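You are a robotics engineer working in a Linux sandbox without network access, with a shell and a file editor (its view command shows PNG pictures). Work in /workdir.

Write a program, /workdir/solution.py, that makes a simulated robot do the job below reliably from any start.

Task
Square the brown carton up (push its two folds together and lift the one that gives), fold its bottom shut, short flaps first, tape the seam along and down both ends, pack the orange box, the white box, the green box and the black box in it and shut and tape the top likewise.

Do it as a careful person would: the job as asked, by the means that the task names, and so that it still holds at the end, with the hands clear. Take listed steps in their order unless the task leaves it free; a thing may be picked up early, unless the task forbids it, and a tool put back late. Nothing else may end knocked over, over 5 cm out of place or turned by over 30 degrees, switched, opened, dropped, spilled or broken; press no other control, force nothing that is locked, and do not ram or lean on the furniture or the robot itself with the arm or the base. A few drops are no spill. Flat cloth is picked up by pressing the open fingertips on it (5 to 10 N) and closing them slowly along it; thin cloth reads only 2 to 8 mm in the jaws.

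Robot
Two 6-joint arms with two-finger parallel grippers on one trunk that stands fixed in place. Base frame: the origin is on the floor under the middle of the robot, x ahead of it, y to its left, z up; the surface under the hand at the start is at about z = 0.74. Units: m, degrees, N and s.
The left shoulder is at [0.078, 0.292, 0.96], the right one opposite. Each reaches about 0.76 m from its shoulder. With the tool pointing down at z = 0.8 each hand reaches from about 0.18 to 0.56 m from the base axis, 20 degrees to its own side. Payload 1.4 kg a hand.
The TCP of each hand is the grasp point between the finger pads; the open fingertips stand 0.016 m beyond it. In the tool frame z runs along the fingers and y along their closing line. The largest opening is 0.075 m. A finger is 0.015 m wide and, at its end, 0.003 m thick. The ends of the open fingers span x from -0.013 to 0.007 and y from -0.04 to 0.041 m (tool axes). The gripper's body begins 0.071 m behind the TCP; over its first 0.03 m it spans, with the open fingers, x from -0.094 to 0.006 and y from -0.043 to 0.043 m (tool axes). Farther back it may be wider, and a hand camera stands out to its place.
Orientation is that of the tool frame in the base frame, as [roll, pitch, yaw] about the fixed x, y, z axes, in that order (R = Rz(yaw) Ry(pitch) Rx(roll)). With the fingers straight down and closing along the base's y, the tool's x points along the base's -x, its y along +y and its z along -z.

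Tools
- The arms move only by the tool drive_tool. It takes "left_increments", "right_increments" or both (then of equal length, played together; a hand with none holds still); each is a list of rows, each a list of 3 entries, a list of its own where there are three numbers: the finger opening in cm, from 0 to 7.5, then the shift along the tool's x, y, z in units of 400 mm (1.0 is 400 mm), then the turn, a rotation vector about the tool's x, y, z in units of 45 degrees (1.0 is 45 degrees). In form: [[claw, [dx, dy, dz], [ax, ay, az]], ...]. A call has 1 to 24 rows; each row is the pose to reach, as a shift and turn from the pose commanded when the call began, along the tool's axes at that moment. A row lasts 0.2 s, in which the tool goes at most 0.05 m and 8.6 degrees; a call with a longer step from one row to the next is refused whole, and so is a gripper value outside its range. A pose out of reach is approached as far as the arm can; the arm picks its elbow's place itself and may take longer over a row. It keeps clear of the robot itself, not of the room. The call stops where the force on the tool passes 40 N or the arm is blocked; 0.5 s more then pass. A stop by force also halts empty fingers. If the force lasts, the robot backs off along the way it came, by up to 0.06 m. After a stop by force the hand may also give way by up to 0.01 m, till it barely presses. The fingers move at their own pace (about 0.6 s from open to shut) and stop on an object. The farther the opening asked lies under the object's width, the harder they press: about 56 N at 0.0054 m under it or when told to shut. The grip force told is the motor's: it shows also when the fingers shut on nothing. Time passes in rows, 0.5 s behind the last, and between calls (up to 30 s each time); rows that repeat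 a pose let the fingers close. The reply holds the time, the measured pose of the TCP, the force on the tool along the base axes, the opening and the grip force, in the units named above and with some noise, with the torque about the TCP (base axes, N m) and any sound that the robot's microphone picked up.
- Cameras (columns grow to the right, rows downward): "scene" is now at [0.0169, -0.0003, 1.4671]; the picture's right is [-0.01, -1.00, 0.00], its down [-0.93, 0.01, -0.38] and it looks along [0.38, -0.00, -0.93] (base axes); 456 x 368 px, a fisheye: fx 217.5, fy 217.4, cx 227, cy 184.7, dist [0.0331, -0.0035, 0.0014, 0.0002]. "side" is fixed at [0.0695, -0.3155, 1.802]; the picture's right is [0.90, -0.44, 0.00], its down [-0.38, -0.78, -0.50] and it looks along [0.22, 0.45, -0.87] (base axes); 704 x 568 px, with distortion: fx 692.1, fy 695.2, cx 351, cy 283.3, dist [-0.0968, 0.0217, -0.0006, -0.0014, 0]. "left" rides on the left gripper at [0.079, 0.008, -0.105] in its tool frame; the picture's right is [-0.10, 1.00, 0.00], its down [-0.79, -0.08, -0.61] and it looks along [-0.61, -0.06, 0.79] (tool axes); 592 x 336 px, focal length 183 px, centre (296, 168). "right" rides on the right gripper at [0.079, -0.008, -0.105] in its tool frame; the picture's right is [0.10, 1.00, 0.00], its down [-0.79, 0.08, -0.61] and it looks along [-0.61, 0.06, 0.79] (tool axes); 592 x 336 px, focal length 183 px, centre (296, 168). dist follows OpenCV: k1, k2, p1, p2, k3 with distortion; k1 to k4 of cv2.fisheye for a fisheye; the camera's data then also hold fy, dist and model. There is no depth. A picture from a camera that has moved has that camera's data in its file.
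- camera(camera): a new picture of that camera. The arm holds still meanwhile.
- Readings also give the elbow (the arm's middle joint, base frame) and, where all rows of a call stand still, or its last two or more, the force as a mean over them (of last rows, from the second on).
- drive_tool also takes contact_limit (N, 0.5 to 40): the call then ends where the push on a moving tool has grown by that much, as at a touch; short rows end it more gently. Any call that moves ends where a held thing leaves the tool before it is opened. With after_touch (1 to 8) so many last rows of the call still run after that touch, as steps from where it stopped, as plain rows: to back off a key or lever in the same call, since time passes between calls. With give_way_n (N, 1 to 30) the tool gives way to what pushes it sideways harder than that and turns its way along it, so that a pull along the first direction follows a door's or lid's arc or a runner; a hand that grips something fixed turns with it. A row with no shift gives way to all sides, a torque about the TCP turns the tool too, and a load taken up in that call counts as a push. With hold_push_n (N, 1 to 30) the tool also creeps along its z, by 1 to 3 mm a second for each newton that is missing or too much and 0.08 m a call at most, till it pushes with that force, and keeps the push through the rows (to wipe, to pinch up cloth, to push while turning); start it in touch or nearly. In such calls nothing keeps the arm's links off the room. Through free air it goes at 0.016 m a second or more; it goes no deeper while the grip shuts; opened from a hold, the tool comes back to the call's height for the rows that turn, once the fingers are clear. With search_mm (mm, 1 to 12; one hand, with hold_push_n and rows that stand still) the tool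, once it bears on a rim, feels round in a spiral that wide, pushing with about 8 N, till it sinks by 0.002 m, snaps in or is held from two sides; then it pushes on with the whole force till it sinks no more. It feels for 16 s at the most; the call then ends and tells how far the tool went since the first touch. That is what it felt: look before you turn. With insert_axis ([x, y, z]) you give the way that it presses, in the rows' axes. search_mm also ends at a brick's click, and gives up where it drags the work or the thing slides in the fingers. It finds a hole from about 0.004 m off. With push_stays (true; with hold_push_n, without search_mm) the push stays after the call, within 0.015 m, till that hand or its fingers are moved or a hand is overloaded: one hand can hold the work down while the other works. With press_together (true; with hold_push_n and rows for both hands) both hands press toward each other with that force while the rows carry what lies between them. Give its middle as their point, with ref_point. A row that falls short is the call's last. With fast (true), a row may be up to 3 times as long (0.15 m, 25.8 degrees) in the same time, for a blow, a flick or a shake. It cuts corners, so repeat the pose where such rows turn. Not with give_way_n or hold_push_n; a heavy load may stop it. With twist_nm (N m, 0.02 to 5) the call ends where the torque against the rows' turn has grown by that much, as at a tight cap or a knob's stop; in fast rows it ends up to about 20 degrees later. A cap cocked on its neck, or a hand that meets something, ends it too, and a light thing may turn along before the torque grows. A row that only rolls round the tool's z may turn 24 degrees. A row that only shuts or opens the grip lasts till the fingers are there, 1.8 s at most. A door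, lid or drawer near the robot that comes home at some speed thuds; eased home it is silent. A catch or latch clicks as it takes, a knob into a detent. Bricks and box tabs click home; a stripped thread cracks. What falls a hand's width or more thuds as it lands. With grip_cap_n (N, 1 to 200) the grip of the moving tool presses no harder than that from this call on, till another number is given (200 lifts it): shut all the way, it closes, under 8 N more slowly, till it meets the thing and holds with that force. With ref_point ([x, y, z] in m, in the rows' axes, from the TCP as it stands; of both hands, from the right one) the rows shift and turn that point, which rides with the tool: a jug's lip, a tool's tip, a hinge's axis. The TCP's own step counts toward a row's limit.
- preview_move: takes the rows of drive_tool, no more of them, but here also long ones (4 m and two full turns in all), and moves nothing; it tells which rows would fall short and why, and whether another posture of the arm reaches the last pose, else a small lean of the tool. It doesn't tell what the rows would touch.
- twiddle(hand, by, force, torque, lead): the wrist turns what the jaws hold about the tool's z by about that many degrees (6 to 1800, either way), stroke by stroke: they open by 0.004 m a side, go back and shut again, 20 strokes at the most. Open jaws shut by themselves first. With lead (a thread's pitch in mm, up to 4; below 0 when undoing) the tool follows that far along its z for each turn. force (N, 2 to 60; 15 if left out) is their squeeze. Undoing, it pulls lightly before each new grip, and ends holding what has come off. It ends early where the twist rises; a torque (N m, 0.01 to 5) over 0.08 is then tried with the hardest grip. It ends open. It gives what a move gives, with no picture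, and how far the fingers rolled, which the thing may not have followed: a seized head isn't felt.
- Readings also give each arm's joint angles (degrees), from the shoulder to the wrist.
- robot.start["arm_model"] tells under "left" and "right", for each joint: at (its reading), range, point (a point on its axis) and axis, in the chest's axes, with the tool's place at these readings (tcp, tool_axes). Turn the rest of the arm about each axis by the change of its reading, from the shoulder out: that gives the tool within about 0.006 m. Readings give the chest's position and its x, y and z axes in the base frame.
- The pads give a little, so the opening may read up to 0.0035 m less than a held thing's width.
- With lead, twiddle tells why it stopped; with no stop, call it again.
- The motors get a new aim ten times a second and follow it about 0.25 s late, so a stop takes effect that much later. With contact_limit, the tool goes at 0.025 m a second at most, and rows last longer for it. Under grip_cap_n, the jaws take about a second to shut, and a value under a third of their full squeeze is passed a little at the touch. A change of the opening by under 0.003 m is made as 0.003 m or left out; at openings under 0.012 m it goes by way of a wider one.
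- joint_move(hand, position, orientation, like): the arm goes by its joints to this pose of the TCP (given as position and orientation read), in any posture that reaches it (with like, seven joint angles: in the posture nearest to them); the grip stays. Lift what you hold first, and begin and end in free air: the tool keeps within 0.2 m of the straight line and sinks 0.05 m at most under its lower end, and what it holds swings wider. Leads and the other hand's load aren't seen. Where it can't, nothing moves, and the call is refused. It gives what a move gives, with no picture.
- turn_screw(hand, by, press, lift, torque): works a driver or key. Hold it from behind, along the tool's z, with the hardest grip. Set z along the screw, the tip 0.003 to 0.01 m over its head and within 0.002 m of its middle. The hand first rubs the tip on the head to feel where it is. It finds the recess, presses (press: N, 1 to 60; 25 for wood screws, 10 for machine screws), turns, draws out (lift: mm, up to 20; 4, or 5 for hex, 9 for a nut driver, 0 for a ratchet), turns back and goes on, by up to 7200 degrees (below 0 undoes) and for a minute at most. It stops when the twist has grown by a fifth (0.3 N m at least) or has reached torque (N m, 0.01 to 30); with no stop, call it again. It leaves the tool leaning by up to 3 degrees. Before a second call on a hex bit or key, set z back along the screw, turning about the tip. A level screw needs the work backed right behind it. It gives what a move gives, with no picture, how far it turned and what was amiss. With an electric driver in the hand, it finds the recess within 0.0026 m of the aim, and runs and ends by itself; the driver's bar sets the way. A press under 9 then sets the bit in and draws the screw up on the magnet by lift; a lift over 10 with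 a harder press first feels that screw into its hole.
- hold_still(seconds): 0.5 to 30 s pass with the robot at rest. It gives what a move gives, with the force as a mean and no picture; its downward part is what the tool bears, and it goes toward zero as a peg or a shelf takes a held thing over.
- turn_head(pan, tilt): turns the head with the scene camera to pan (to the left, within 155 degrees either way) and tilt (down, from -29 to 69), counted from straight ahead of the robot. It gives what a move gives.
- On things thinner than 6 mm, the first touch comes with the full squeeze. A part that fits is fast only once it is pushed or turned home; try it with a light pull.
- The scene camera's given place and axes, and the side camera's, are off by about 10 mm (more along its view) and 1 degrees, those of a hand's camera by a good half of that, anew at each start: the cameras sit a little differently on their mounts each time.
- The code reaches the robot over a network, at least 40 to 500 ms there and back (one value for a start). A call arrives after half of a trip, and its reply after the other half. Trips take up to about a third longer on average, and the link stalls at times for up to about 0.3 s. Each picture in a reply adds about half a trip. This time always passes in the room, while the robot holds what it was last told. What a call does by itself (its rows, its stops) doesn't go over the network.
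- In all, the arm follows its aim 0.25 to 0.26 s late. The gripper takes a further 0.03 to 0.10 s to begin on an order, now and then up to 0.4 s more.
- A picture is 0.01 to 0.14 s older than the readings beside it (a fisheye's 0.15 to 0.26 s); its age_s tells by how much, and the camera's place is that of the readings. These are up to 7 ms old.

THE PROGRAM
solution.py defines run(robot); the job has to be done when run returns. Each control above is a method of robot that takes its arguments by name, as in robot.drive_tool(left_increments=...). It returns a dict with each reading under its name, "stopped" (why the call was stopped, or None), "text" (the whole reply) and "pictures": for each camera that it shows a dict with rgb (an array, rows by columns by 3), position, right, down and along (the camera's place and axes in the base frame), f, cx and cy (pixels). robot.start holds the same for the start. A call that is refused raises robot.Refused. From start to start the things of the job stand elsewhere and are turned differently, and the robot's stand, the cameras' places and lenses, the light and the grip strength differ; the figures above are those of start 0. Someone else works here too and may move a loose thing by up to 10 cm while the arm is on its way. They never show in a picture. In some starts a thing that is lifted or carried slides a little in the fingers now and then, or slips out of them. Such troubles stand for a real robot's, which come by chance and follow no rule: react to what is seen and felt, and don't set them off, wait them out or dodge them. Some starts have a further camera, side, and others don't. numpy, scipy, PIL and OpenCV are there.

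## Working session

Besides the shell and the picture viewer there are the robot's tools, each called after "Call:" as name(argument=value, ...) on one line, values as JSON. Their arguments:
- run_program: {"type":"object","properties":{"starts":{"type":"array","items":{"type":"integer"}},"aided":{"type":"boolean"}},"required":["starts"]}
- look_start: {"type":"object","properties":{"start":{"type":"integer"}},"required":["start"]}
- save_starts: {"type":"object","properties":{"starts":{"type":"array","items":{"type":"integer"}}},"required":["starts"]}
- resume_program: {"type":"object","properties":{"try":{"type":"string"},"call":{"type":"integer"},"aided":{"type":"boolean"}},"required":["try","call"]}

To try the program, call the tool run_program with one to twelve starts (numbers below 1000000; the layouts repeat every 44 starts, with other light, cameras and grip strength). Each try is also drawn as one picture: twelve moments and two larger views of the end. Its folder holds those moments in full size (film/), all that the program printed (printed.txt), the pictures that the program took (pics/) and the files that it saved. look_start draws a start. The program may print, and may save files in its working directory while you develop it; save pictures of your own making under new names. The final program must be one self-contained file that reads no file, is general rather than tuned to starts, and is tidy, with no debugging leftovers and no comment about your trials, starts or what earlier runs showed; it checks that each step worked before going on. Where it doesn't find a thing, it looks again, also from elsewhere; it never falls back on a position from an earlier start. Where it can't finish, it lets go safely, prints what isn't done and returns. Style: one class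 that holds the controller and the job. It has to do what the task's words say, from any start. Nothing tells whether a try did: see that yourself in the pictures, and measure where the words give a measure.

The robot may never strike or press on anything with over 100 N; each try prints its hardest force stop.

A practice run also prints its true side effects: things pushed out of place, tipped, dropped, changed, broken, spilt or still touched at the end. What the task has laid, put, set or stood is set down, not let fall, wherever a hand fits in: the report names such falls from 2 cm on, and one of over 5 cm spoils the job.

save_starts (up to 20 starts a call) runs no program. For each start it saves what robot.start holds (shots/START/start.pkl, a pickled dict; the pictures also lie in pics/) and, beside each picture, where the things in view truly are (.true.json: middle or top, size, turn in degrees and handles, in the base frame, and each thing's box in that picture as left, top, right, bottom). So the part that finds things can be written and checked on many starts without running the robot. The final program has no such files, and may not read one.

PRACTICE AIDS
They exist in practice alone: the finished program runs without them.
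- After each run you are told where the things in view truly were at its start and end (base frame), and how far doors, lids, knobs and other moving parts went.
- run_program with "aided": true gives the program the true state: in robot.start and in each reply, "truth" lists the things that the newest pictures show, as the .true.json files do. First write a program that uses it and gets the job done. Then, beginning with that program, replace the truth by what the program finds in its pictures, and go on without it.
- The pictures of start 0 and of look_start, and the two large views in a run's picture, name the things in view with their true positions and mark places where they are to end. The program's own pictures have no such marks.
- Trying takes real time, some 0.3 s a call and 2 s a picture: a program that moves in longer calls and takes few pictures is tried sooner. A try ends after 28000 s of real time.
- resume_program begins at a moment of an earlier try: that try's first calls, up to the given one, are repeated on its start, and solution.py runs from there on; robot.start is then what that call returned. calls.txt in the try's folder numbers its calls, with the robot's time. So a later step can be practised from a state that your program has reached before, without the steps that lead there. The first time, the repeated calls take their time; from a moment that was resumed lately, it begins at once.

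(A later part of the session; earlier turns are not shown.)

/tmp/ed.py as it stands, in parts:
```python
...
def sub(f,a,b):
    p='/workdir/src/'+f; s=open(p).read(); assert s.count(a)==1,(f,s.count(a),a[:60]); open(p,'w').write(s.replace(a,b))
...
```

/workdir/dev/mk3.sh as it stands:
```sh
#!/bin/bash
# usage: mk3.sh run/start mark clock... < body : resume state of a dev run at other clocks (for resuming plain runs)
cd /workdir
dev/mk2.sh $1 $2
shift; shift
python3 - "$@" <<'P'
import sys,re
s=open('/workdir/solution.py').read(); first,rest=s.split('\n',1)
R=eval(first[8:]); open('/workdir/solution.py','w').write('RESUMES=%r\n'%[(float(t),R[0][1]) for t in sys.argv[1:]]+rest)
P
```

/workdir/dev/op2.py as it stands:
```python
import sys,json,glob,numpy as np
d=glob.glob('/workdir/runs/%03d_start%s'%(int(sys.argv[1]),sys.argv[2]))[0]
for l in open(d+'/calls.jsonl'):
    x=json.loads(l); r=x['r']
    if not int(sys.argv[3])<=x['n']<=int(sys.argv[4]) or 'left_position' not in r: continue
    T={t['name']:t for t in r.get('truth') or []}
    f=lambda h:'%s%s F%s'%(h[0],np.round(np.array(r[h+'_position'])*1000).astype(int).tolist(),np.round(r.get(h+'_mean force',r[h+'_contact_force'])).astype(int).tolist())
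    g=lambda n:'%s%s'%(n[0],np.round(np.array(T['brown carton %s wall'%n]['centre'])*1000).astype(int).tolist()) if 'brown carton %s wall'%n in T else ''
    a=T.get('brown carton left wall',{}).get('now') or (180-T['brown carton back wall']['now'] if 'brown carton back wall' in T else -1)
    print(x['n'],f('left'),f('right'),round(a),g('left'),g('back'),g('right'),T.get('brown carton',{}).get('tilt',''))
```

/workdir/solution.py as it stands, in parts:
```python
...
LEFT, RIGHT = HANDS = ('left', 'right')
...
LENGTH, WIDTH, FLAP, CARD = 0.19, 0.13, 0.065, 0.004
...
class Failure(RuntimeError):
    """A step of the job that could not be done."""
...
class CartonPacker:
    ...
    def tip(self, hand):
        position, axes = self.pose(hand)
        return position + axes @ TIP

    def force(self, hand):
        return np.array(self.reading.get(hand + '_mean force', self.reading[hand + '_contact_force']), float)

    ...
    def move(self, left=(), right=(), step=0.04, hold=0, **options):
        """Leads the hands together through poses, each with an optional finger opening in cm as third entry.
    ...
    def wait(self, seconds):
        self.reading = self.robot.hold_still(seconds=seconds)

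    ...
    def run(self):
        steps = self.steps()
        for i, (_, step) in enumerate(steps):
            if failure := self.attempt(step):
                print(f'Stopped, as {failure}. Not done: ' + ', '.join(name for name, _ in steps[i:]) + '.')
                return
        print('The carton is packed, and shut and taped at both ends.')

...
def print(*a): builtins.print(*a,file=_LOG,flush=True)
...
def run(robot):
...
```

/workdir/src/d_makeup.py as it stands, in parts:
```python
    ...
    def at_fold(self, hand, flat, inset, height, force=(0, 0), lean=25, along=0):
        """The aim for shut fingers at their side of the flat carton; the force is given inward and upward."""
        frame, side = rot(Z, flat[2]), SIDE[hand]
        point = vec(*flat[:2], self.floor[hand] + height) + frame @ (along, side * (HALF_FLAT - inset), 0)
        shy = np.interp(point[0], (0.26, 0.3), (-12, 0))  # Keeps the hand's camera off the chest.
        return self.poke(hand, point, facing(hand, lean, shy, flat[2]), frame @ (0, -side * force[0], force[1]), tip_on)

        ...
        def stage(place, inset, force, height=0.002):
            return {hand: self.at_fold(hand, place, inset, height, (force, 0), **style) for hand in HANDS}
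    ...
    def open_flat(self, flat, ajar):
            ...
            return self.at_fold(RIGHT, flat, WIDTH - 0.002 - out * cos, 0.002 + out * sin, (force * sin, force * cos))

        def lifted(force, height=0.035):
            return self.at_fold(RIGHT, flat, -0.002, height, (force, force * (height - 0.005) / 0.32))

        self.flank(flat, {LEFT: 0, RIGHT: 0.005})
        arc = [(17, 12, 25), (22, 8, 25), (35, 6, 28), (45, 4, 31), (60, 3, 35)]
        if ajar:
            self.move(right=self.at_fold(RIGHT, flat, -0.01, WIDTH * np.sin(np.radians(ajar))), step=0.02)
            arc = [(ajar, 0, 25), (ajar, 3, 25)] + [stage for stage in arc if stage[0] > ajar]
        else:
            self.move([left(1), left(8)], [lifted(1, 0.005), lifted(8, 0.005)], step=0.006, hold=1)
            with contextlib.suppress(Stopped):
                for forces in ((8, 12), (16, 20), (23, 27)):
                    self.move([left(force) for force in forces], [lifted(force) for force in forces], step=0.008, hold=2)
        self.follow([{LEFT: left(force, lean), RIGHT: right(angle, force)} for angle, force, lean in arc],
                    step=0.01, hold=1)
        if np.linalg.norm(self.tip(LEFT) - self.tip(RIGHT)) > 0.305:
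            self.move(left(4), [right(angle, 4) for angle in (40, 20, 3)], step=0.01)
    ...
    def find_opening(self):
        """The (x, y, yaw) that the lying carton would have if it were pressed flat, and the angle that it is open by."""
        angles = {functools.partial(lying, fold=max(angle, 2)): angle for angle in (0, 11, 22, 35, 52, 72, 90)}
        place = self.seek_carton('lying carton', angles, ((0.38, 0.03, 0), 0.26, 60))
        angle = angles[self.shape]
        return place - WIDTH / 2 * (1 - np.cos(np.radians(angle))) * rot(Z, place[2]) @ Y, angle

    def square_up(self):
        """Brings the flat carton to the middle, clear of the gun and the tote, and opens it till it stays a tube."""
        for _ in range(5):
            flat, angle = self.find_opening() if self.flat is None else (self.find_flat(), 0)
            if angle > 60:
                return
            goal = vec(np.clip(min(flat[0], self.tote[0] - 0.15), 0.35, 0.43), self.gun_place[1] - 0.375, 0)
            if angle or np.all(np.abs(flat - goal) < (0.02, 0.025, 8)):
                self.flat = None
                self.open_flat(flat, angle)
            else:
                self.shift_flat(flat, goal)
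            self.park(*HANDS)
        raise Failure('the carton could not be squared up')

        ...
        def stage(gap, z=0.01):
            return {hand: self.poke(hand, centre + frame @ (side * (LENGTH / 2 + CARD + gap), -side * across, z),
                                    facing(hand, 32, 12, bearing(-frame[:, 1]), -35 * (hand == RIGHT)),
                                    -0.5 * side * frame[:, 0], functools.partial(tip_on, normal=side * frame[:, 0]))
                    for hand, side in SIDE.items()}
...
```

```bash
cd /workdir; head -30 runs/100*/log.txt | cut -c1-170; python3 dev/op2.py 100 2032 0 62 2>&1 | cut -c1-150 | head -70
```

```text
   carton [ 0.428 -0.027  5.    -0.017] 0.91 
   confirm [-0. -0.  0.] [106  95]
#235 FAILED squared | cut 1 | cutoff<open_flat<square_up
#235  l[0.416 0.136 0.739] F[0. 5. 3.] r[ 0.438 -0.144  0.836] F[ 1. -5.  1.]    
   carton [ 0.434 -0.013  8.513  0.202] 0.54 {'fold': 2}
   carton [ 0.433 -0.01   6.984  1.46 ] 0.85 {'fold': 11}
   carton [ 0.428 -0.007  6.062 -3.623] 0.99 {'fold': 22}
   carton [ 0.428 -0.004  5.707 -4.503] 0.72 {'fold': 35}
   carton [ 0.428 -0.008  5.341 -1.494] 0.32 {'fold': 52}
   carton [ 0.432 -0.02   8.796 -0.265] 0.38 {'fold': 72}
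   carton [  0.401  -0.031 -77.856 -15.969] 0.59 {'fold': 90}
   confirm [-0. -0.  0.] [70 70]
   carton [ 0.437 -0.024  8.794  0.189] 0.49 {'fold': 2}
   carton [ 0.435 -0.021  6.685  1.519] 0.85 {'fold': 11}
   carton [ 0.43  -0.019  5.65  -3.629] 0.98 {'fold': 22}
   carton [ 0.43  -0.016  5.548 -4.035] 0.74 {'fold': 35}
   carton [ 0.43  -0.018  5.083 -3.877] 0.36 {'fold': 52}
   carton [ 0.409 -0.035  6.543  0.153] 0.27 {'fold': 72}
   carton [  0.403  -0.041 -78.454 -15.915] 0.58 {'fold': 90}
   confirm [-0. -0. -0.] [71 70]
   carton [ 0.438 -0.036  7.775  0.224] 0.54 {'fold': 2}
   carton [ 0.437 -0.033  5.946  1.347] 0.86 {'fold': 11}
   carton [ 0.432 -0.03   4.933 -3.181] 0.98 {'fold': 22}
   carton [ 0.432 -0.026  4.841 -3.411] 0.75 {'fold': 35}
   carton [  0.431  -0.025   4.055 -10.476] 0.41 {'fold': 52}
   carton [ 0.41  -0.044  5.9    0.021] 0.26 {'fold': 72}
   carton [  0.404  -0.051 -79.058 -15.985] 0.56 {'fold': 90}
   confirm [ 0. -0. -0.] [70 68]
   carton [ 0.441 -0.049  8.043  0.178] 0.50 {'fold': 2}
   carton [ 0.439 -0.045  5.827  1.499] 0.83 {'fold': 11}
```

```bash
cd /workdir; cat > /tmp/e2.py <<'EOF'
exec(open('/workdir/dev/ed.py').read())
f='d_makeup.py'
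sub(f,'''            self.move(right=self.at_fold(RIGHT, flat, -0.01, WIDTH * np.sin(np.radians(ajar))), step=0.02)
            arc = [(ajar, 0, 25), (ajar, 3, 25)] + [stage for stage in arc if stage[0] > ajar]
''','''            self.move(right=self.at_fold(RIGHT, flat, -0.01, WIDTH * np.sin(np.radians(ajar - 8))), step=0.02)
            arc = [(ajar - 8, 0, 25), (ajar - 8, 5, 25)] + [stage for stage in arc[1:] if stage[0] >= ajar]
''')
EOF
python3 /tmp/e2.py; cat > /tmp/body_ajar.py <<'EOF'
LAST='squared'
def main(b):
    b.robot.dump=lambda *a:None
    follow=b.follow; k=[0]
    def cutoff(stages,**o):
        k[0]+=1
        if k[0]==1: follow(stages[:4],**o); b.wait(8); raise Failure('cut 1')
        if k[0]>3: raise KeyboardInterrupt
        for s in stages:
            follow([s],**o); print('tips',b.tip(LEFT).round(3),b.tip(RIGHT).round(3),b.force(LEFT).round(),b.force(RIGHT).round())
    b.follow=cutoff
    try: b.run()
    except KeyboardInterrupt: pass
EOF
dev/mk3.sh 95/2032 lined 385.8 < /tmp/body_ajar.py; python3 -m py_compile solution.py
```

```text
resume 095_start2032 call 218 375.0
```

Call:
resume_program(try="094_start2032", call=227)

```text
start 2032: the program ran to its end; ended at 569 s after 87 calls; force stops 0; side effects: none; picture: runs/101_start2032/film.png
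truly, at the start (base frame, m): brown carton middle [0.423, 0.038, 0.742], turned -85.0 degrees; orange box middle [0.659, -0.111, 0.757], turned -6.0 degrees; brown carton inside top [0.384, 0.034, 0.808], turned -85.0 degrees; white box middle [0.591, -0.019, 0.757], turned -79.0 degrees; green box middle [0.614, 0.122, 0.757], turned -162.0 degrees; black box middle [0.722, 0.006, 0.757], turned -77.0 degrees; brown carton back bottom flap middle [0.356, -0.099, 0.75], turned to 0.0 degrees (shut 90.0, open 0.0); brown carton back wall middle [0.435, -0.092, 0.75], turned to 178.0 degrees (shut 90.0, open 0.0); brown carton left bottom flap middle [0.346, 0.061, 0.748], turned to 0.0 degrees (shut 90.0, open 0.0); brown carton left wall middle [0.421, 0.068, 0.748], turned to 2.0 degrees (shut 90.0, open 0.0); brown carton front bottom flap middle [0.345, 0.031, 0.742], turned to 0.0 degrees (shut 90.0, open 0.0); brown carton left top flap middle [0.495, 0.074, 0.748], turned to 0.0 degrees (shut 90.0, open 0.0); red tape gun middle [0.482, 0.339, 0.769], turned 12.0 degrees; brown carton back top flap middle [0.513, -0.085, 0.75], turned to 0.0 degrees (shut 90.0, open 0.0); brown carton front top flap middle [0.502, 0.044, 0.742], turned to 0.0 degrees (shut 90.0, open 0.0); roll hub middle [0.39, 0.505, 0.756], turned -90.0 degrees
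truly, at the end (base frame, m): orange box middle [0.409, -0.303, 0.757], turned -1.0 degrees; brown carton inside top [0.353, 0.228, 0.808], turned -91.0 degrees; white box middle [0.412, -0.384, 0.757], turned -1.0 degrees; green box middle [0.411, -0.465, 0.757], turned 180.0 degrees; black box middle [0.411, -0.544, 0.757], turned 180.0 degrees; brown carton left bottom flap middle [0.319, 0.298, 0.803], turned to 1.0 degrees (shut 90.0, open 0.0); roll hub middle [0.39, 0.505, 0.756], turned -90.0 degrees; brown carton left wall middle [0.394, 0.297, 0.804], turned to 65.2 degrees (shut 90.0, open 0.0); clamp disc middle [0.4, 0.645, 0.747], turned -90.0 degrees; brown carton back bottom flap middle [0.313, 0.174, 0.863], turned to 0.5 degrees (shut 90.0, open 0.0); brown carton front bottom flap middle [0.314, 0.229, 0.742], turned to 0.6 degrees (shut 90.0, open 0.0); white guide roller middle [0.505, 0.485, 0.762], turned -90.0 degrees; brown carton left top flap middle [0.468, 0.293, 0.802], turned to 5.0 degrees (shut 90.0, open 0.0); brown carton back wall middle [0.392, 0.173, 0.864], turned to 114.9 degrees (shut 90.0, open 0.0); red tape gun middle [0.481, 0.359, 0.77], turned 0.0 degrees; guard film roll middle [0.39, 0.785, 0.755], turned -90.0 degrees
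truly, parts that move: brown carton back bottom flap turns from 90 (shut) to 0 (open) degrees: 0 at the start, 0 to 0.5 on the way, 0.5 at the end; brown carton back wall turns from 90 (shut) to 0 (open) degrees: 178 at the start, 67.2 to 178 on the way, 114.9 at the end; brown carton left bottom flap turns from 90 (shut) to 0 (open) degrees: 0 at the start, 0 to 1 on the way, 1 at the end; brown carton left wall turns from 90 (shut) to 0 (open) degrees: 2 at the start, 2 to 112.8 on the way, 65.2 at the end; brown carton front bottom flap turns from 90 (shut) to 0 (open) degrees: 0 at the start, 0 to 0.7 on the way, 0.6 at the end; brown carton left top flap turns from 90 (shut) to 0 (open) degrees: 0 at the start, 0 to 10 on the way, 5 at the end; brown carton back top flap turns from 90 (shut) to 0 (open) degrees: 0 at the start, -1.3 to 0.2 on the way, -1.3 at the end; brown carton front top flap turns from 90 (shut) to 0 (open) degrees: 0 at the start, -0.1 to 1.2 on the way, -0.1 at the end
```

```bash
cd /workdir; cat runs/101*/log.txt runs/101*/printed.txt | cut -c1-170 | grep -v "fold': \(2\|11\|35\|52\)}" | tail -40
```

```text
   carton [ 0.428 -0.027  5.    -0.017] 0.91 
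   confirm [-0. -0.  0.] [106  94]
#235 FAILED squared | cut 1 | cutoff<open_flat<square_up
#235  l[0.417 0.137 0.739] F[-0.  4.  2.] r[ 0.438 -0.143  0.837] F[ 1. -4.  1.]    
   carton [ 0.428 -0.009  4.382 -3.942] 1.00 {'fold': 22}
   carton [ 0.432 -0.024  6.636  0.828] 0.39 {'fold': 72}
   carton [  0.401  -0.033 -79.575 -16.102] 0.58 {'fold': 90}
   confirm [ 0. -0. -0.] [72 71]
tips [0.413 0.161 0.738] [ 0.439 -0.17   0.775] [ 0. 11. 13.] [ 3. -0. -1.]
tips [0.416 0.148 0.739] [ 0.439 -0.164  0.777] [-1.  6.  2.] [ 3. -4. -0.]
tips [0.416 0.147 0.739] [ 0.438 -0.156  0.795] [-5. 10.  3.] [ 2. -8.  1.]
tips [0.416 0.148 0.739] [ 0.437 -0.142  0.82 ] [-0.  6.  3.] [ 1. -5.  1.]
tips [0.416 0.148 0.739] [ 0.436 -0.128  0.835] [0. 6. 4.] [ 4. -2. -0.]
tips [0.416 0.149 0.739] [ 0.435 -0.103  0.853] [-2.  4.  3.] [ 0. -3.  0.]
#276 heard thud
   carton [ 0.435  0.126 17.13   0.477] 0.22 {'fold': 22}
   carton [  0.414   0.123   5.782 -19.599] 0.92 {'fold': 72}
   carton [0.396 0.079 5.18  4.103] 0.51 {'fold': 90}
   confirm [-0. -0.  0.] [76 76]
tips [0.4   0.261 0.746] [ 0.429 -0.024  0.834] [-1.  1.  1.] [-3. -1.  1.]
tips [0.4   0.254 0.748] [ 0.431 -0.009  0.842] [-0.  3.  1.] [-2. -1.  1.]
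tips [0.4   0.255 0.753] [0.429 0.017 0.858] [-4. -1.  6.] [-4. -2. -1.]
   carton [ 0.408  0.185 73.845  0.818] 0.17 {'fold': 22}
   carton [ 0.392  0.2   -0.73  -5.527] 0.91 {'fold': 72}
   carton [ 0.387  0.182 -0.867 -9.09 ] 0.64 {'fold': 90}
== MARK squared call 305 t=569
The carton is packed, and shut and taped at both ends.
```

```bash
cd /workdir; ls runs/101*/ runs/101*/film; sed -n 262,282p runs/101*/calls.txt | cut -c1-200; cat dev/op2.py; sed -n 1,60p dev/mk2.sh
```

```text
runs/101_start2032/:
calls.jsonl
calls.txt
film
film.png
log.txt
pics
printed.txt
solution.py
states.pkl
views.pkl

runs/101_start2032/film:
00_383s.png
01_386s.png
02_391s.png
03_437s.png
04_444s.png
05_468s.png
06_496s.png
07_505s.png
08_512s.png
09_569s.png
10_569s.png
11_569s.png
262 444.4 s camera
263 445.5 s drive_tool
264 446.5 s drive_tool
265 448.8 s drive_tool
266 449.8 s drive_tool
267 450.9 s drive_tool
268 451.9 s drive_tool
269 452.9 s drive_tool
270 454.0 s drive_tool
271 455.2 s drive_tool
272 456.6 s drive_tool
273 457.9 s drive_tool
274 459.4 s drive_tool
275 460.6 s drive_tool
276 462.0 s drive_tool
277 465.4 s drive_tool
278 468.1 s drive_tool
279 469.7 s drive_tool
280 471.1 s drive_tool
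281 472.5 s drive_tool
282 473.8 s drive_tool
import sys,json,glob,numpy as np
d=glob.glob('/workdir/runs/%03d_start%s'%(int(sys.argv[1]),sys.argv[2]))[0]
for l in open(d+'/calls.jsonl'):
    x=json.loads(l); r=x['r']
    if not int(sys.argv[3])<=x['n']<=int(sys.argv[4]) or 'left_position' not in r: continue
    T={t['name']:t for t in r.get('truth') or []}
    f=lambda h:'%s%s F%s'%(h[0],np.round(np.array(r[h+'_position'])*1000).astype(int).tolist(),np.round(r.get(h+'_mean force',r[h+'_contact_force'])).astype(int).tolist())
    g=lambda n:'%s%s'%(n[0],np.round(np.array(T['brown carton %s wall'%n]['centre'])*1000).astype(int).tolist()) if 'brown carton %s wall'%n in T else ''
    a=T.get('brown carton left wall',{}).get('now') or (180-T['brown carton back wall']['now'] if 'brown carton back wall' in T else -1)
    print(x['n'],f('left'),f('right'),round(a),g('left'),g('back'),g('right'),T.get('brown carton',{}).get('tilt',''))
#!/bin/bash
# usage: mk2.sh [run/start call|mark]... < body (defines main(b))
cd /workdir
python3 - "$@" > /tmp/res.py <<'P'
import sys,pickle,base64,glob,json
R=[]
for r,c in zip(sys.argv[1::2],sys.argv[2::2]):
    a=r.split("/"); d=glob.glob("/workdir/runs/%03d_start%s"%(int(a[0]),a[1] if len(a)>1 else "*"))[0]; f=open(d+'/states.pkl','rb'); got=None
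    try:
        while True:
            x=pickle.load(f)
            if str(x['n'])==c or x['step']==c: got=x
    except EOFError: pass
    t=[x['r'].get('clock') for x in map(json.loads,open(d+'/calls.jsonl')) if x['n']==got['n']][0]
    R.append((t,base64.b64encode(pickle.dumps(got)).decode())); print('resume',d.split('/')[-1],'call',got['n'],t,file=sys.stderr)
print('RESUMES=%r'%R)
P
cat /tmp/res.py src/[a-y]_*.py dev/wrap.py - > solution.py
python3 -m py_compile solution.py
```

```bash
cd /workdir; head -c 600 runs/101*/calls.jsonl; echo; wc -l runs/101*/calls.jsonl runs/097*/calls.jsonl runs/099*/calls.jsonl; python3 dev/op2.py 101 2032 0 400 | cut -c1-150 | sed -n 1,70p; echo; python3 dev/op2.py 97 2032 0 400 | cut -c1-150 | tail -22
```

```text
{"n": 219, "name": "camera", "r": {"stopped": null, "taken": ""}}
{"n": 220, "name": "drive_tool", "r": {"stopped": null, "clock": 390.0, "left_position": [0.4104, 0.1534, 0.8623], "left_orientation": [-155.0, 1.5, -171.4], "left_contact_force": [-2.0, -0.6, 0.8], "left_wrist_torque": [0.03, 0.02, -0.03], "left_grip_width": 0.0, "left_gripper_force": 43.2, "left_joint angles": [10.6, 28.1, 0.0, 100.5, 41.3, 66.9, 20.9], "left_elbow": [0.2021, 0.2728, 1.1932], "right_position": [0.4433, -0.2123, 0.8546], "right_orientation": [154.5, -0.8, -175.9], "right_contact_force": [-3.8, 0.4, -0.5], "righ
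    87 runs/101_start2032/calls.jsonl
    28 runs/097_start2032/calls.jsonl
   126 runs/099_start2032/calls.jsonl
   241 total
220 l[410, 153, 862] F[-2, -1, 1] r[443, -212, 855] F[-4, 0, 0] -1    
221 l[411, 153, 803] F[-1, 0, 2] r[444, -212, 797] F[0, 0, 1] -1    
223 l[411, 154, 778] F[1, 0, 0] r[444, -212, 772] F[0, 1, 1] -1    
224 l[411, 152, 777] F[0, 0, 1] r[444, -210, 772] F[1, 0, 0] -1    
225 l[410, 151, 757] F[-1, 1, 6] r[443, -210, 755] F[-1, -4, 12] -1    
226 l[410, 151, 759] F[2, 1, 0] r[443, -210, 758] F[1, 0, -2] -1    
227 l[410, 149, 758] F[0, 5, 7] r[443, -204, 760] F[1, 0, -2] -1    
228 l[410, 149, 758] F[-1, 6, 7] r[442, -200, 761] F[2, 0, -2] -1    
229 l[410, 148, 758] F[0, 8, 10] r[441, -198, 761] F[2, 1, -1] -1    
230 l[414, 133, 760] F[-3, 8, 1] r[440, -189, 762] F[2, -10, -2] -1    
231 l[414, 132, 760] F[-1, 12, 3] r[441, -186, 795] F[3, -11, 0] -1    
232 l[414, 129, 761] F[-5, 21, 3] r[440, -181, 798] F[2, -19, 2] -1    
233 l[415, 127, 761] F[-2, 29, 5] r[439, -177, 803] F[2, -27, 7] -1    
234 l[414, 139, 759] F[0, 4, 1] r[439, -151, 851] F[1, -5, 2] -1    
235 l[414, 139, 759] F[0, 4, 2] r[438, -150, 852] F[1, -4, 1] -1    
236 l[416, 152, 772] F[0, 2, -2] r[438, -147, 853] F[-1, -2, -1] -1    
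237 l[414, 153, 773] F[-1, -1, -1] r[439, -156, 868] F[-1, 0, -2] -1    
238 l[417, 157, 801] F[0, 0, -1] r[437, -156, 868] F[0, -1, -1] -1    
239 l[414, 158, 802] F[0, 0, -2] r[440, -160, 895] F[0, 0, -2] -1    
240 l[418, 162, 839] F[0, 0, -2] r[437, -161, 896] F[0, 1, 0] -1    
241 l[414, 163, 840] F[0, 0, -2] r[442, -166, 931] F[1, 0, -1] -1    
242 l[419, 169, 888] F[0, 0, 0] r[437, -167, 932] F[2, 1, -1] -1    
243 l[415, 169, 889] F[0, 0, -1] r[441, -172, 979] F[-1, 0, -1] -1    
244 l[423, 189, 1001] F[0, 0, 0] r[437, -173, 982] F[-3, 0, -1] -1    
245 l[416, 189, 1004] F[3, 0, 1] r[437, -192, 998] F[3, 0, 2] -1    
246 l[416, 190, 1004] F[2, 1, 2] r[436, -193, 998] F[4, 0, 0] -1    
247 l[416, 190, 1004] F[1, 0, -1] r[437, -193, 998] F[4, 0, 2] -1    
248 l[416, 190, 1004] F[1, 0, 0] r[163, -518, 1015] F[0, -1, 1] -1    
249 l[164, 518, 1014] F[1, 1, 2] r[163, -519, 1015] F[1, -2, 0] -1    
251 l[412, 168, 860] F[-3, 0, 0] r[441, -198, 856] F[-3, 0, 1] -1    
252 l[410, 167, 800] F[0, 0, 0] r[442, -198, 798] F[0, -1, 2] -1    
254 l[413, 166, 777] F[0, 1, 1] r[443, -198, 773] F[-1, 1, 1] -1    
255 l[414, 166, 777] F[0, 0, 2] r[442, -197, 773] F[0, -1, 2] -1    
256 l[411, 165, 757] F[-1, 3, 8] r[441, -196, 755] F[0, -3, 11] -1    
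257 l[411, 166, 758] F[2, 0, 4] r[442, -197, 759] F[2, 0, -1] -1    
258 l[411, 164, 758] F[-1, 5, 5] r[440, -192, 760] F[1, 0, -2] -1    
259 l[411, 163, 758] F[-1, 7, 7] r[439, -188, 762] F[3, 0, -1] -1    
260 l[411, 162, 758] F[-1, 9, 9] r[439, -185, 762] F[0, 1, 0] -1    
261 l[411, 162, 758] F[0, 8, 10] r[443, -188, 787] F[1, 0, -1] -1    
262 l[411, 161, 757] F[0, 11, 13] r[439, -176, 790] F[3, 0, -1] -1    
263 l[414, 148, 759] F[-1, 6, 2] r[439, -170, 792] F[3, -4, 0] -1    
264 l[413, 147, 759] F[-5, 10, 3] r[438, -162, 810] F[2, -8, 1] -1    
265 l[413, 150, 758] F[0, 6, 3] r[437, -148, 835] F[1, -5, 1] -1    
266 l[413, 151, 758] F[0, 6, 4] r[436, -135, 851] F[4, -2, 0] -1    
267 l[413, 153, 757] F[-2, 4, 3] r[434, -110, 868] F[0, -3, 0] -1    
268 l[411, 155, 757] F[0, 5, 3] r[425, -27, 866] F[-3, -12, 4] -1    
269 l[410, 244, 952] F[0, 1, -1] r[429, -8, 870] F[-4, -2, 0] -1    
270 l[408, 245, 952] F[0, 2, -1] r[425, 8, 860] F[-3, -4, 0] -1    
271 l[407, 245, 952] F[-1, 2, -1] r[425, 19, 850] F[-3, -4, 0] -1    
272 l[407, 245, 952] F[-1, 2, -1] r[424, 25, 844] F[-2, -3, 0] -1    
273 l[407, 245, 952] F[0, 1, -1] r[423, 29, 837] F[-2, -3, 0] -1    
274 l[407, 245, 952] F[0, 1, -1] r[423, 34, 830] F[-3, -4, 0] -1    
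275 l[407, 245, 953] F[0, 1, -1] r[424, 35, 829] F[-1, -3, 0] -1    
276 l[407, 244, 953] F[1, 0, 0] r[433, -85, 849] F[4, 0, 0] -1    
277 l[407, 244, 953] F[0, 0, 1] r[442, -120, 953] F[0, 0, -1] -1    
278 l[166, 522, 1015] F[0, 1, 1] r[164, -518, 1015] F[1, -1, 2] -1    
280 l[395, 285, 858] F[-2, -1, 0] r[434, -87, 861] F[-3, 0, 0] -1    
281 l[395, 284, 799] F[0, 1, 1] r[436, -85, 800] F[-1, 0, 2] -1    
283 l[394, 281, 776] F[-1, -1, 4] r[436, -84, 774] F[-1, 0, 0] -1    
284 l[394, 281, 776] F[-2, -1, 5] r[437, -84, 773] F[-3, -1, 1] -1    
285 l[394, 271, 763] F[-3, -2, 18] r[435, -83, 756] F[-2, -2, 8] -1    
286 l[395, 275, 767] F[1, -2, 1] r[436, -83, 760] F[3, 0, 0] -1    
287 l[394, 273, 766] F[2, -1, 4] r[435, -78, 761] F[0, -1, -2] -1    
288 l[394, 270, 764] F[1, -1, 2] r[434, -73, 762] F[0, 0, -2] -1    
289 l[395, 269, 764] F[1, 0, 1] r[434, -70, 763] F[0, 0, -1] -1    
290 l[396, 269, 763] F[0, 0, 0] r[438, -73, 847] F[0, 0, -1] -1    
291 l[398, 267, 763] F[-1, 1, 1] r[429, -30, 851] F[-3, -1, 1] -1    
292 l[398, 260, 765] F[0, 3, 1] r[431, -16, 858] F[-2, -1, 1] -1    
293 l[396, 265, 768] F[-4, -1, 6] r[428, 10, 875] F[-4, -2, -1] -1    
294 l[395, 265, 771] F[-4, 6, 10] r[414, 86, 872] F[4, -8, 8] -1    

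224 l[411, 152, 777] F[0, 0, 2] r[444, -210, 771] F[-4, 1, 2] 2 l[421, 67, 748] b[435, -92, 750] r[437, -122, 744] 
225 l[410, 152, 757] F[-1, 2, 7] r[443, -209, 755] F[-1, -4, 12] 2 l[421, 67, 748] b[435, -92, 750] r[437, -122, 744] 
226 l[410, 152, 759] F[2, 1, 1] r[444, -209, 759] F[2, 0, -1] 2 l[421, 67, 748] b[435, -92, 750] r[437, -122, 744] 
227 l[410, 150, 758] F[2, 5, 7] r[444, -204, 761] F[3, 0, -2] 2 l[421, 67, 748] b[435, -92, 750] r[437, -122, 744] 
228 l[410, 149, 758] F[1, 7, 8] r[442, -200, 761] F[3, 0, -2] 2 l[421, 67, 748] b[435, -92, 750] r[437, -122, 744] 
229 l[410, 149, 759] F[1, 8, 8] r[442, -197, 761] F[1, 0, -2] 2 l[421, 67, 748] b[435, -92, 750] r[437, -122, 744] 
230 l[414, 134, 760] F[-2, 7, 1] r[442, -189, 764] F[4, -9, 1] 2 l[421, 70, 748] b[434, -90, 750] r[437, -120, 744] 
231 l[414, 133, 760] F[-1, 11, 2] r[442, -185, 796] F[1, -10, 0] 7 l[421, 71, 757] b[435, -87, 776] r[438, -119, 766] 
232 l[414, 130, 761] F[-1, 21, 4] r[441, -180, 801] F[2, -19, 3] 19 l[421, 73, 766] b[434, -83, 787] r[437, -118, 763] 
233 l[414, 127, 761] F[-6, 28, 5] r[440, -176, 803] F[3, -28, 7] 20 l[421, 74, 767] b[434, -83, 789] r[437, -117, 764] 
234 l[413, 141, 758] F[-1, 2, 1] r[436, -124, 872] F[4, -4, 4] 60 l[418, 105, 802] b[429, -24, 859] r[435, -88, 799] 
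235 l[412, 146, 758] F[-2, 14, 3] r[426, -19, 883] F[-1, -8, 12] 110 l[414, 157, 810] b[421, 81, 871] r[430, -36, 806] 
236 l[411, 225, 955] F[0, 0, 0] r[426, -11, 880] F[0, 0, 5] 114 l[414, 162, 802] b[420, 93, 864] r[430, -30, 804] 
237 l[407, 226, 955] F[0, 0, -1] r[424, 6, 870] F[-3, 0, 5] 124 l[413, 171, 797] b[418, 111, 854] r[429, -21, 799] 
238 l[407, 226, 956] F[0, 0, -1] r[424, 11, 854] F[-4, -2, 2] 130 l[413, 177, 792] b[417, 123, 845] r[428, -15, 795] 
239 l[407, 226, 956] F[1, 0, -1] r[423, 16, 846] F[-2, -2, 2] 134 l[413, 180, 789] b[417, 129, 839] r[428, -11, 792] 
240 l[407, 226, 956] F[1, 0, -1] r[422, 18, 843] F[-3, -5, 7] 135 l[412, 181, 788] b[417, 131, 837] r[428, -11, 791] 
241 l[407, 226, 956] F[1, 0, -1] r[422, 20, 842] F[-1, -10, 15] 135 l[412, 181, 788] b[417, 131, 837] r[428, -10, 791] 
242 l[407, 226, 957] F[1, 0, 0] r[422, 22, 842] F[0, -8, 15] 135 l[412, 184, 788] b[416, 134, 837] r[428, -8, 791] 
243 l[407, 226, 957] F[0, 1, 0] r[435, -97, 850] F[4, 2, 0] 92 l[416, 141, 809] b[423, 47, 875] r[431, -52, 809] 
244 l[407, 226, 957] F[1, 0, 0] r[446, -133, 956] F[1, 0, -1] 92 l[416, 141, 809] b[423, 47, 875] r[431, -52, 809] 
245 l[166, 522, 1016] F[0, 1, -1] r[163, -518, 1014] F[0, -2, 1] -1    
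```

```bash
cd /workdir; grep -n "def seek_carton" -A22 src/*.py | cut -d- -f3- | cut -c1-140; cat > /tmp/e3.py <<'EOF'
exec(open('/workdir/dev/ed.py').read())
f='d_makeup.py'
sub(f,'''            self.move(right=self.at_fold(RIGHT, flat, -0.01, WIDTH * np.sin(np.radians(ajar - 8))), step=0.02)
            arc = [(ajar - 8, 0, 25), (ajar - 8, 5, 25)] + [stage for stage in arc[1:] if stage[0] >= ajar]
''','''            self.move(right=self.at_fold(RIGHT, flat, -0.01, WIDTH * np.sin(np.radians(ajar - 2))), step=0.02)
            arc = [(ajar - 2, 0, 25), (ajar - 2, 5, 25)] + [stage for stage in arc if stage[0] > ajar]
''')
sub(f,'''        angle = angles[self.shape]
''','''        angle = angles[self.shape] + self.skew * np.sin(np.radians(angles[self.shape]))
''')
sub(f,'if angle > 60:','if angle > 72:')
EOF
python3 /tmp/e3.py; cat > /tmp/body_ajar.py <<'EOF'
LAST='squared'
def main(b):
    b.robot.dump=lambda *a:None
    follow=b.follow; k=[0]
    def cutoff(stages,**o):
        k[0]+=1
        if k[0]==1: follow(stages[:4],**o); b.wait(8); raise Failure('cut 1')
        if k[0]>3: raise KeyboardInterrupt
        follow(stages,**o)
    b.follow=cutoff
    try: b.run()
    except KeyboardInterrupt: pass
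EOF
dev/mk3.sh 95/2032 lined 385.8 < /tmp/body_ajar.py; python3 -m py_compile solution.py
```

```text
src/b_core.py:293:    def seek_carton(self, name, shapes, *searches):
        """The (x, y, yaw) of the carton, which has one of some shapes; a search is a (guess, reach, turn)."""
        def find(view):
            fits = []
            for where in searches:
                fits += [(*fit_carton(view, shape, *where), shape) for shape in shapes]
                place, score, shape = max(fits, key=lambda fit: fit[1])
                if score > 0.8:
                    break
            return (place, shape) if score > 0.55 else None
        place, self.shape = self.seek(name, find)
        self.solids, self.skew = self.shape(*place), place[3]
        return place[:3]

    def confirm_carton(self):
        """Looks, with the hands about to touch it, whether the carton is still where it was found."""
        view, centre = self.look('scene'), np.concatenate(self.solids).mean(0)

        def moved(x):
            return [placed(solid - centre, centre + (*x[:2], 0), rot(Z, x[2])) for solid in self.solids], [view]
        shift, [(points, matched)] = fit_outline(moved, np.zeros(3), (0.01, 0.01, 4), 'brown', (8, 4, 2))
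        if matched < 0.4 * points or np.any(np.abs(shift) > (0.007, 0.007, 5)):
            raise Failure('the carton is not where it was')
resume 095_start2032 call 218 375.0
```

Call:
resume_program(try="094_start2032", call=227)

```text
start 2032: the program ran to its end; ended at 499 s after 55 calls; force stops 0; side effects: none; picture: runs/102_start2032/film.png
truly, at the start (base frame, m): brown carton middle [0.423, 0.038, 0.742], turned -85.0 degrees; orange box middle [0.659, -0.111, 0.757], turned -6.0 degrees; brown carton inside top [0.384, 0.034, 0.808], turned -85.0 degrees; white box middle [0.591, -0.019, 0.757], turned -79.0 degrees; green box middle [0.614, 0.122, 0.757], turned -162.0 degrees; black box middle [0.722, 0.006, 0.757], turned -77.0 degrees; brown carton back bottom flap middle [0.356, -0.099, 0.75], turned to 0.0 degrees (shut 90.0, open 0.0); brown carton back wall middle [0.435, -0.092, 0.75], turned to 178.0 degrees (shut 90.0, open 0.0); brown carton left bottom flap middle [0.346, 0.061, 0.748], turned to 0.0 degrees (shut 90.0, open 0.0); brown carton left wall middle [0.421, 0.068, 0.748], turned to 2.0 degrees (shut 90.0, open 0.0); brown carton front bottom flap middle [0.345, 0.031, 0.742], turned to 0.0 degrees (shut 90.0, open 0.0); brown carton left top flap middle [0.495, 0.074, 0.748], turned to 0.0 degrees (shut 90.0, open 0.0); red tape gun middle [0.482, 0.339, 0.769], turned 12.0 degrees; brown carton back top flap middle [0.513, -0.085, 0.75], turned to 0.0 degrees (shut 90.0, open 0.0); brown carton front top flap middle [0.502, 0.044, 0.742], turned to 0.0 degrees (shut 90.0, open 0.0); roll hub middle [0.39, 0.505, 0.756], turned -90.0 degrees
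truly, at the end (base frame, m): orange box middle [0.409, -0.303, 0.757], turned -1.0 degrees; brown carton inside top [0.392, -0.002, 0.808], turned -84.0 degrees; white box middle [0.412, -0.384, 0.757], turned -1.0 degrees; green box middle [0.411, -0.465, 0.757], turned 180.0 degrees; black box middle [0.411, -0.544, 0.757], turned 180.0 degrees; roll hub middle [0.39, 0.505, 0.756], turned -90.0 degrees; clamp disc middle [0.4, 0.645, 0.747], turned -90.0 degrees; white guide roller middle [0.505, 0.485, 0.762], turned -90.0 degrees; guard film roll middle [0.39, 0.785, 0.755], turned -90.0 degrees; red tape gun middle [0.482, 0.339, 0.769], turned 12.0 degrees
truly, parts that move: brown carton back bottom flap turns from 90 (shut) to 0 (open) degrees: 0 at the start, 0 to 0.5 on the way, 0.5 at the end; brown carton back wall turns from 90 (shut) to 0 (open) degrees: 178 at the start, 45 to 178 on the way, 87.8 at the end; brown carton left bottom flap turns from 90 (shut) to 0 (open) degrees: 0 at the start, 0 to 0.3 on the way, 0.3 at the end; brown carton left wall turns from 90 (shut) to 0 (open) degrees: 2 at the start, 2 to 135 on the way, 92.2 at the end; brown carton front bottom flap turns from 90 (shut) to 0 (open) degrees: 0 at the start, 0 to 0.4 on the way, 0.4 at the end; brown carton left top flap turns from 90 (shut) to 0 (open) degrees: 0 at the start, 0 to 3.6 on the way, 1.2 at the end; brown carton back top flap turns from 90 (shut) to 0 (open) degrees: 0 at the start, 0 to 0 on the way, 0 at the end; brown carton front top flap turns from 90 (shut) to 0 (open) degrees: 0 at the start, 0 to 0.8 on the way, 0.8 at the end
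```

```bash
cd /workdir; cat runs/102*/log.txt runs/102*/printed.txt | cut -c1-170 | grep -v "fold': \(2\|11\|35\|52\)}" | tail -40;  python3 dev/op2.py 102 2032 258 400 | cut -c1-150
```

```text
   carton [ 0.428 -0.027  5.    -0.017] 0.91 
   confirm [-0. -0.  0.] [106  96]
#235 FAILED squared | cut 1 | cutoff<open_flat<square_up
#235  l[0.417 0.137 0.739] F[-0.  5.  3.] r[ 0.438 -0.143  0.837] F[ 1. -4.  1.]    
   carton [ 0.428 -0.011  5.273 -3.601] 0.97 {'fold': 22}
   carton [ 0.433 -0.024  8.33   0.05 ] 0.38 {'fold': 72}
   carton [  0.401  -0.034 -78.788 -15.961] 0.58 {'fold': 90}
   confirm [ 0. -0. -0.] [73 72]
   carton [ 0.463 -0.017 64.537  0.277] 0.09 {'fold': 22}
   carton [ 0.43   0.015  5.631 11.581] 0.88 {'fold': 72}
   carton [0.43  0.006 5.787 1.17 ] 0.92 {'fold': 90}
== MARK squared call 273 t=499
The carton is packed, and shut and taped at both ends.
258 l[408, 162, 758] F[-4, 3, 3] r[443, -193, 760] F[3, 1, -1] -1    
259 l[408, 160, 758] F[0, 7, 9] r[441, -189, 761] F[3, 1, -1] -1    
260 l[408, 160, 758] F[-1, 9, 9] r[441, -186, 761] F[0, 0, -1] -1    
261 l[408, 160, 758] F[-1, 9, 10] r[446, -190, 797] F[0, 0, -1] -1    
262 l[408, 156, 757] F[-2, 7, 7] r[436, -112, 870] F[0, -4, 1] -1    
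263 l[407, 157, 757] F[0, 15, 4] r[424, -10, 884] F[0, -10, 17] -1    
264 l[409, 238, 955] F[0, 0, -1] r[427, 0, 881] F[-1, 0, 6] -1    
265 l[405, 239, 956] F[0, 0, -1] r[423, 19, 871] F[-2, 0, 5] -1    
266 l[405, 239, 956] F[0, 0, -1] r[423, 33, 862] F[-3, 0, 5] -1    
267 l[405, 239, 956] F[0, 0, -1] r[422, 40, 855] F[-3, 1, 5] -1    
268 l[405, 239, 956] F[1, 0, -1] r[421, 43, 853] F[-3, -2, 12] -1    
269 l[405, 239, 957] F[1, 0, 0] r[420, 43, 853] F[-2, -2, 12] -1    
270 l[405, 239, 957] F[1, 0, -1] r[432, -86, 850] F[2, 1, 0] -1    
271 l[405, 239, 957] F[0, 0, -1] r[444, -120, 954] F[0, 0, 0] -1    
272 l[166, 522, 1015] F[1, 2, 1] r[163, -519, 1013] F[1, -1, 1] -1    
```

```bash
cd /workdir; cat src/*.py > solution.py; python3 -m py_compile solution.py; awk 'length>124{print FILENAME": "FNR}' solution.py; cp solution.py /tmp/final_103.py; rm -rf /tmp/src_103; cp -r src /tmp/src_103; sed -n '/def open_flat/,/def find_tube/p' solution.py
```

```text
    def open_flat(self, flat, ajar):
        """Pushes the folds together and leads the right one up, over and back to square.

        The left fingers keep low, as a push on the upper ply holds the carton shut. A carton that is already ajar by
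        some angle is led on gently from there.
        """
        def left(force, lean=25):
            return self.at_fold(LEFT, flat, -0.003, 0, (force, -0.15 * force), lean)

        def right(angle, force):
            cos, sin = np.cos(np.radians(angle)), np.sin(np.radians(angle))
            out = np.interp(angle, (30, 90, 145), (WIDTH, 0.118, 0.108))
            if angle < 90:
                return self.at_fold(RIGHT, flat, WIDTH * (1 - cos), 0.002 + WIDTH * (sin - 1) + out,
                                    (force, force * WIDTH * sin / (LENGTH + WIDTH * cos)))
            return self.at_fold(RIGHT, flat, WIDTH - 0.002 - out * cos, 0.002 + out * sin, (force * sin, force * cos))

        def lifted(force, height=0.035):
            return self.at_fold(RIGHT, flat, -0.002, height, (force, force * (height - 0.005) / 0.32))

        self.flank(flat, {LEFT: 0, RIGHT: 0.005})
        arc = [(17, 12, 25), (22, 8, 25), (35, 6, 28), (45, 4, 31), (60, 3, 35)]
        if ajar:
            self.move(right=self.at_fold(RIGHT, flat, -0.01, WIDTH * np.sin(np.radians(ajar - 2))), step=0.02)
            arc = [(ajar - 2, 0, 25), (ajar - 2, 5, 25)] + [stage for stage in arc if stage[0] > ajar]
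        else:
            self.move([left(1), left(8)], [lifted(1, 0.005), lifted(8, 0.005)], step=0.006, hold=1)
            with contextlib.suppress(Stopped):
                for forces in ((8, 12), (16, 20), (23, 27)):
                    self.move([left(force) for force in forces], [lifted(force) for force in forces], step=0.008, hold=2)
        self.follow([{LEFT: left(force, lean), RIGHT: right(angle, force)} for angle, force, lean in arc],
                    step=0.01, hold=1)
        if np.linalg.norm(self.tip(LEFT) - self.tip(RIGHT)) > 0.305:
            self.move(left(4), [right(angle, 4) for angle in (40, 20, 3)], step=0.01)
            raise Failure('the carton did not open')
        self.move([left(3, 40)], [right(angle, 3) for angle in (75, 90, 100, 110)], step=0.01, hold=1)
        self.move([self.at_fold(LEFT, flat, -0.05, 0.05, lean=40), self.at_fold(LEFT, flat, -0.09, 0.2)], step=0.03)
        for angle in (120, 128, 133, 137, 141):
            self.move(right=right(angle, 3), step=0.008, hold=2)
            if angle > 130 and np.linalg.norm(self.force(RIGHT)) > 12:
                break
        self.wait(20)
        self.move(right=[self.at_fold(RIGHT, flat, WIDTH - 0.002 - 0.097 * np.cos(angle), 0.002 + 0.097 * np.sin(angle))
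                         for angle in np.radians(range(135, 69, -13))], step=0.01)
        self.move(right=self.at_fold(RIGHT, flat, 0.06, 0.2))

    def find_opening(self):
        """The (x, y, yaw) that the lying carton would have if it were pressed flat, and the angle that it is open by."""
        angles = {functools.partial(lying, fold=max(angle, 2)): angle for angle in (0, 11, 22, 35, 52, 72, 90)}
        place = self.seek_carton('lying carton', angles, ((0.38, 0.03, 0), 0.26, 60))
        angle = angles[self.shape] + self.skew * np.sin(np.radians(angles[self.shape]))
        return place - WIDTH / 2 * (1 - np.cos(np.radians(angle))) * rot(Z, place[2]) @ Y, angle

    def square_up(self):
        """Brings the flat carton to the middle, clear of the gun and the tote, and opens it till it stays a tube."""
        for _ in range(5):
            flat, angle = self.find_opening() if self.flat is None else (self.find_flat(), 0)
            if angle > 72:
                return
            goal = vec(np.clip(min(flat[0], self.tote[0] - 0.15), 0.35, 0.43), self.gun_place[1] - 0.375, 0)
            if angle or np.all(np.abs(flat - goal) < (0.02, 0.025, 8)):
                self.flat = None
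                self.open_flat(flat, angle)
            else:
                self.shift_flat(flat, goal)
            self.park(*HANDS)
        raise Failure('the carton could not be squared up')

    def find_tube(self):
```

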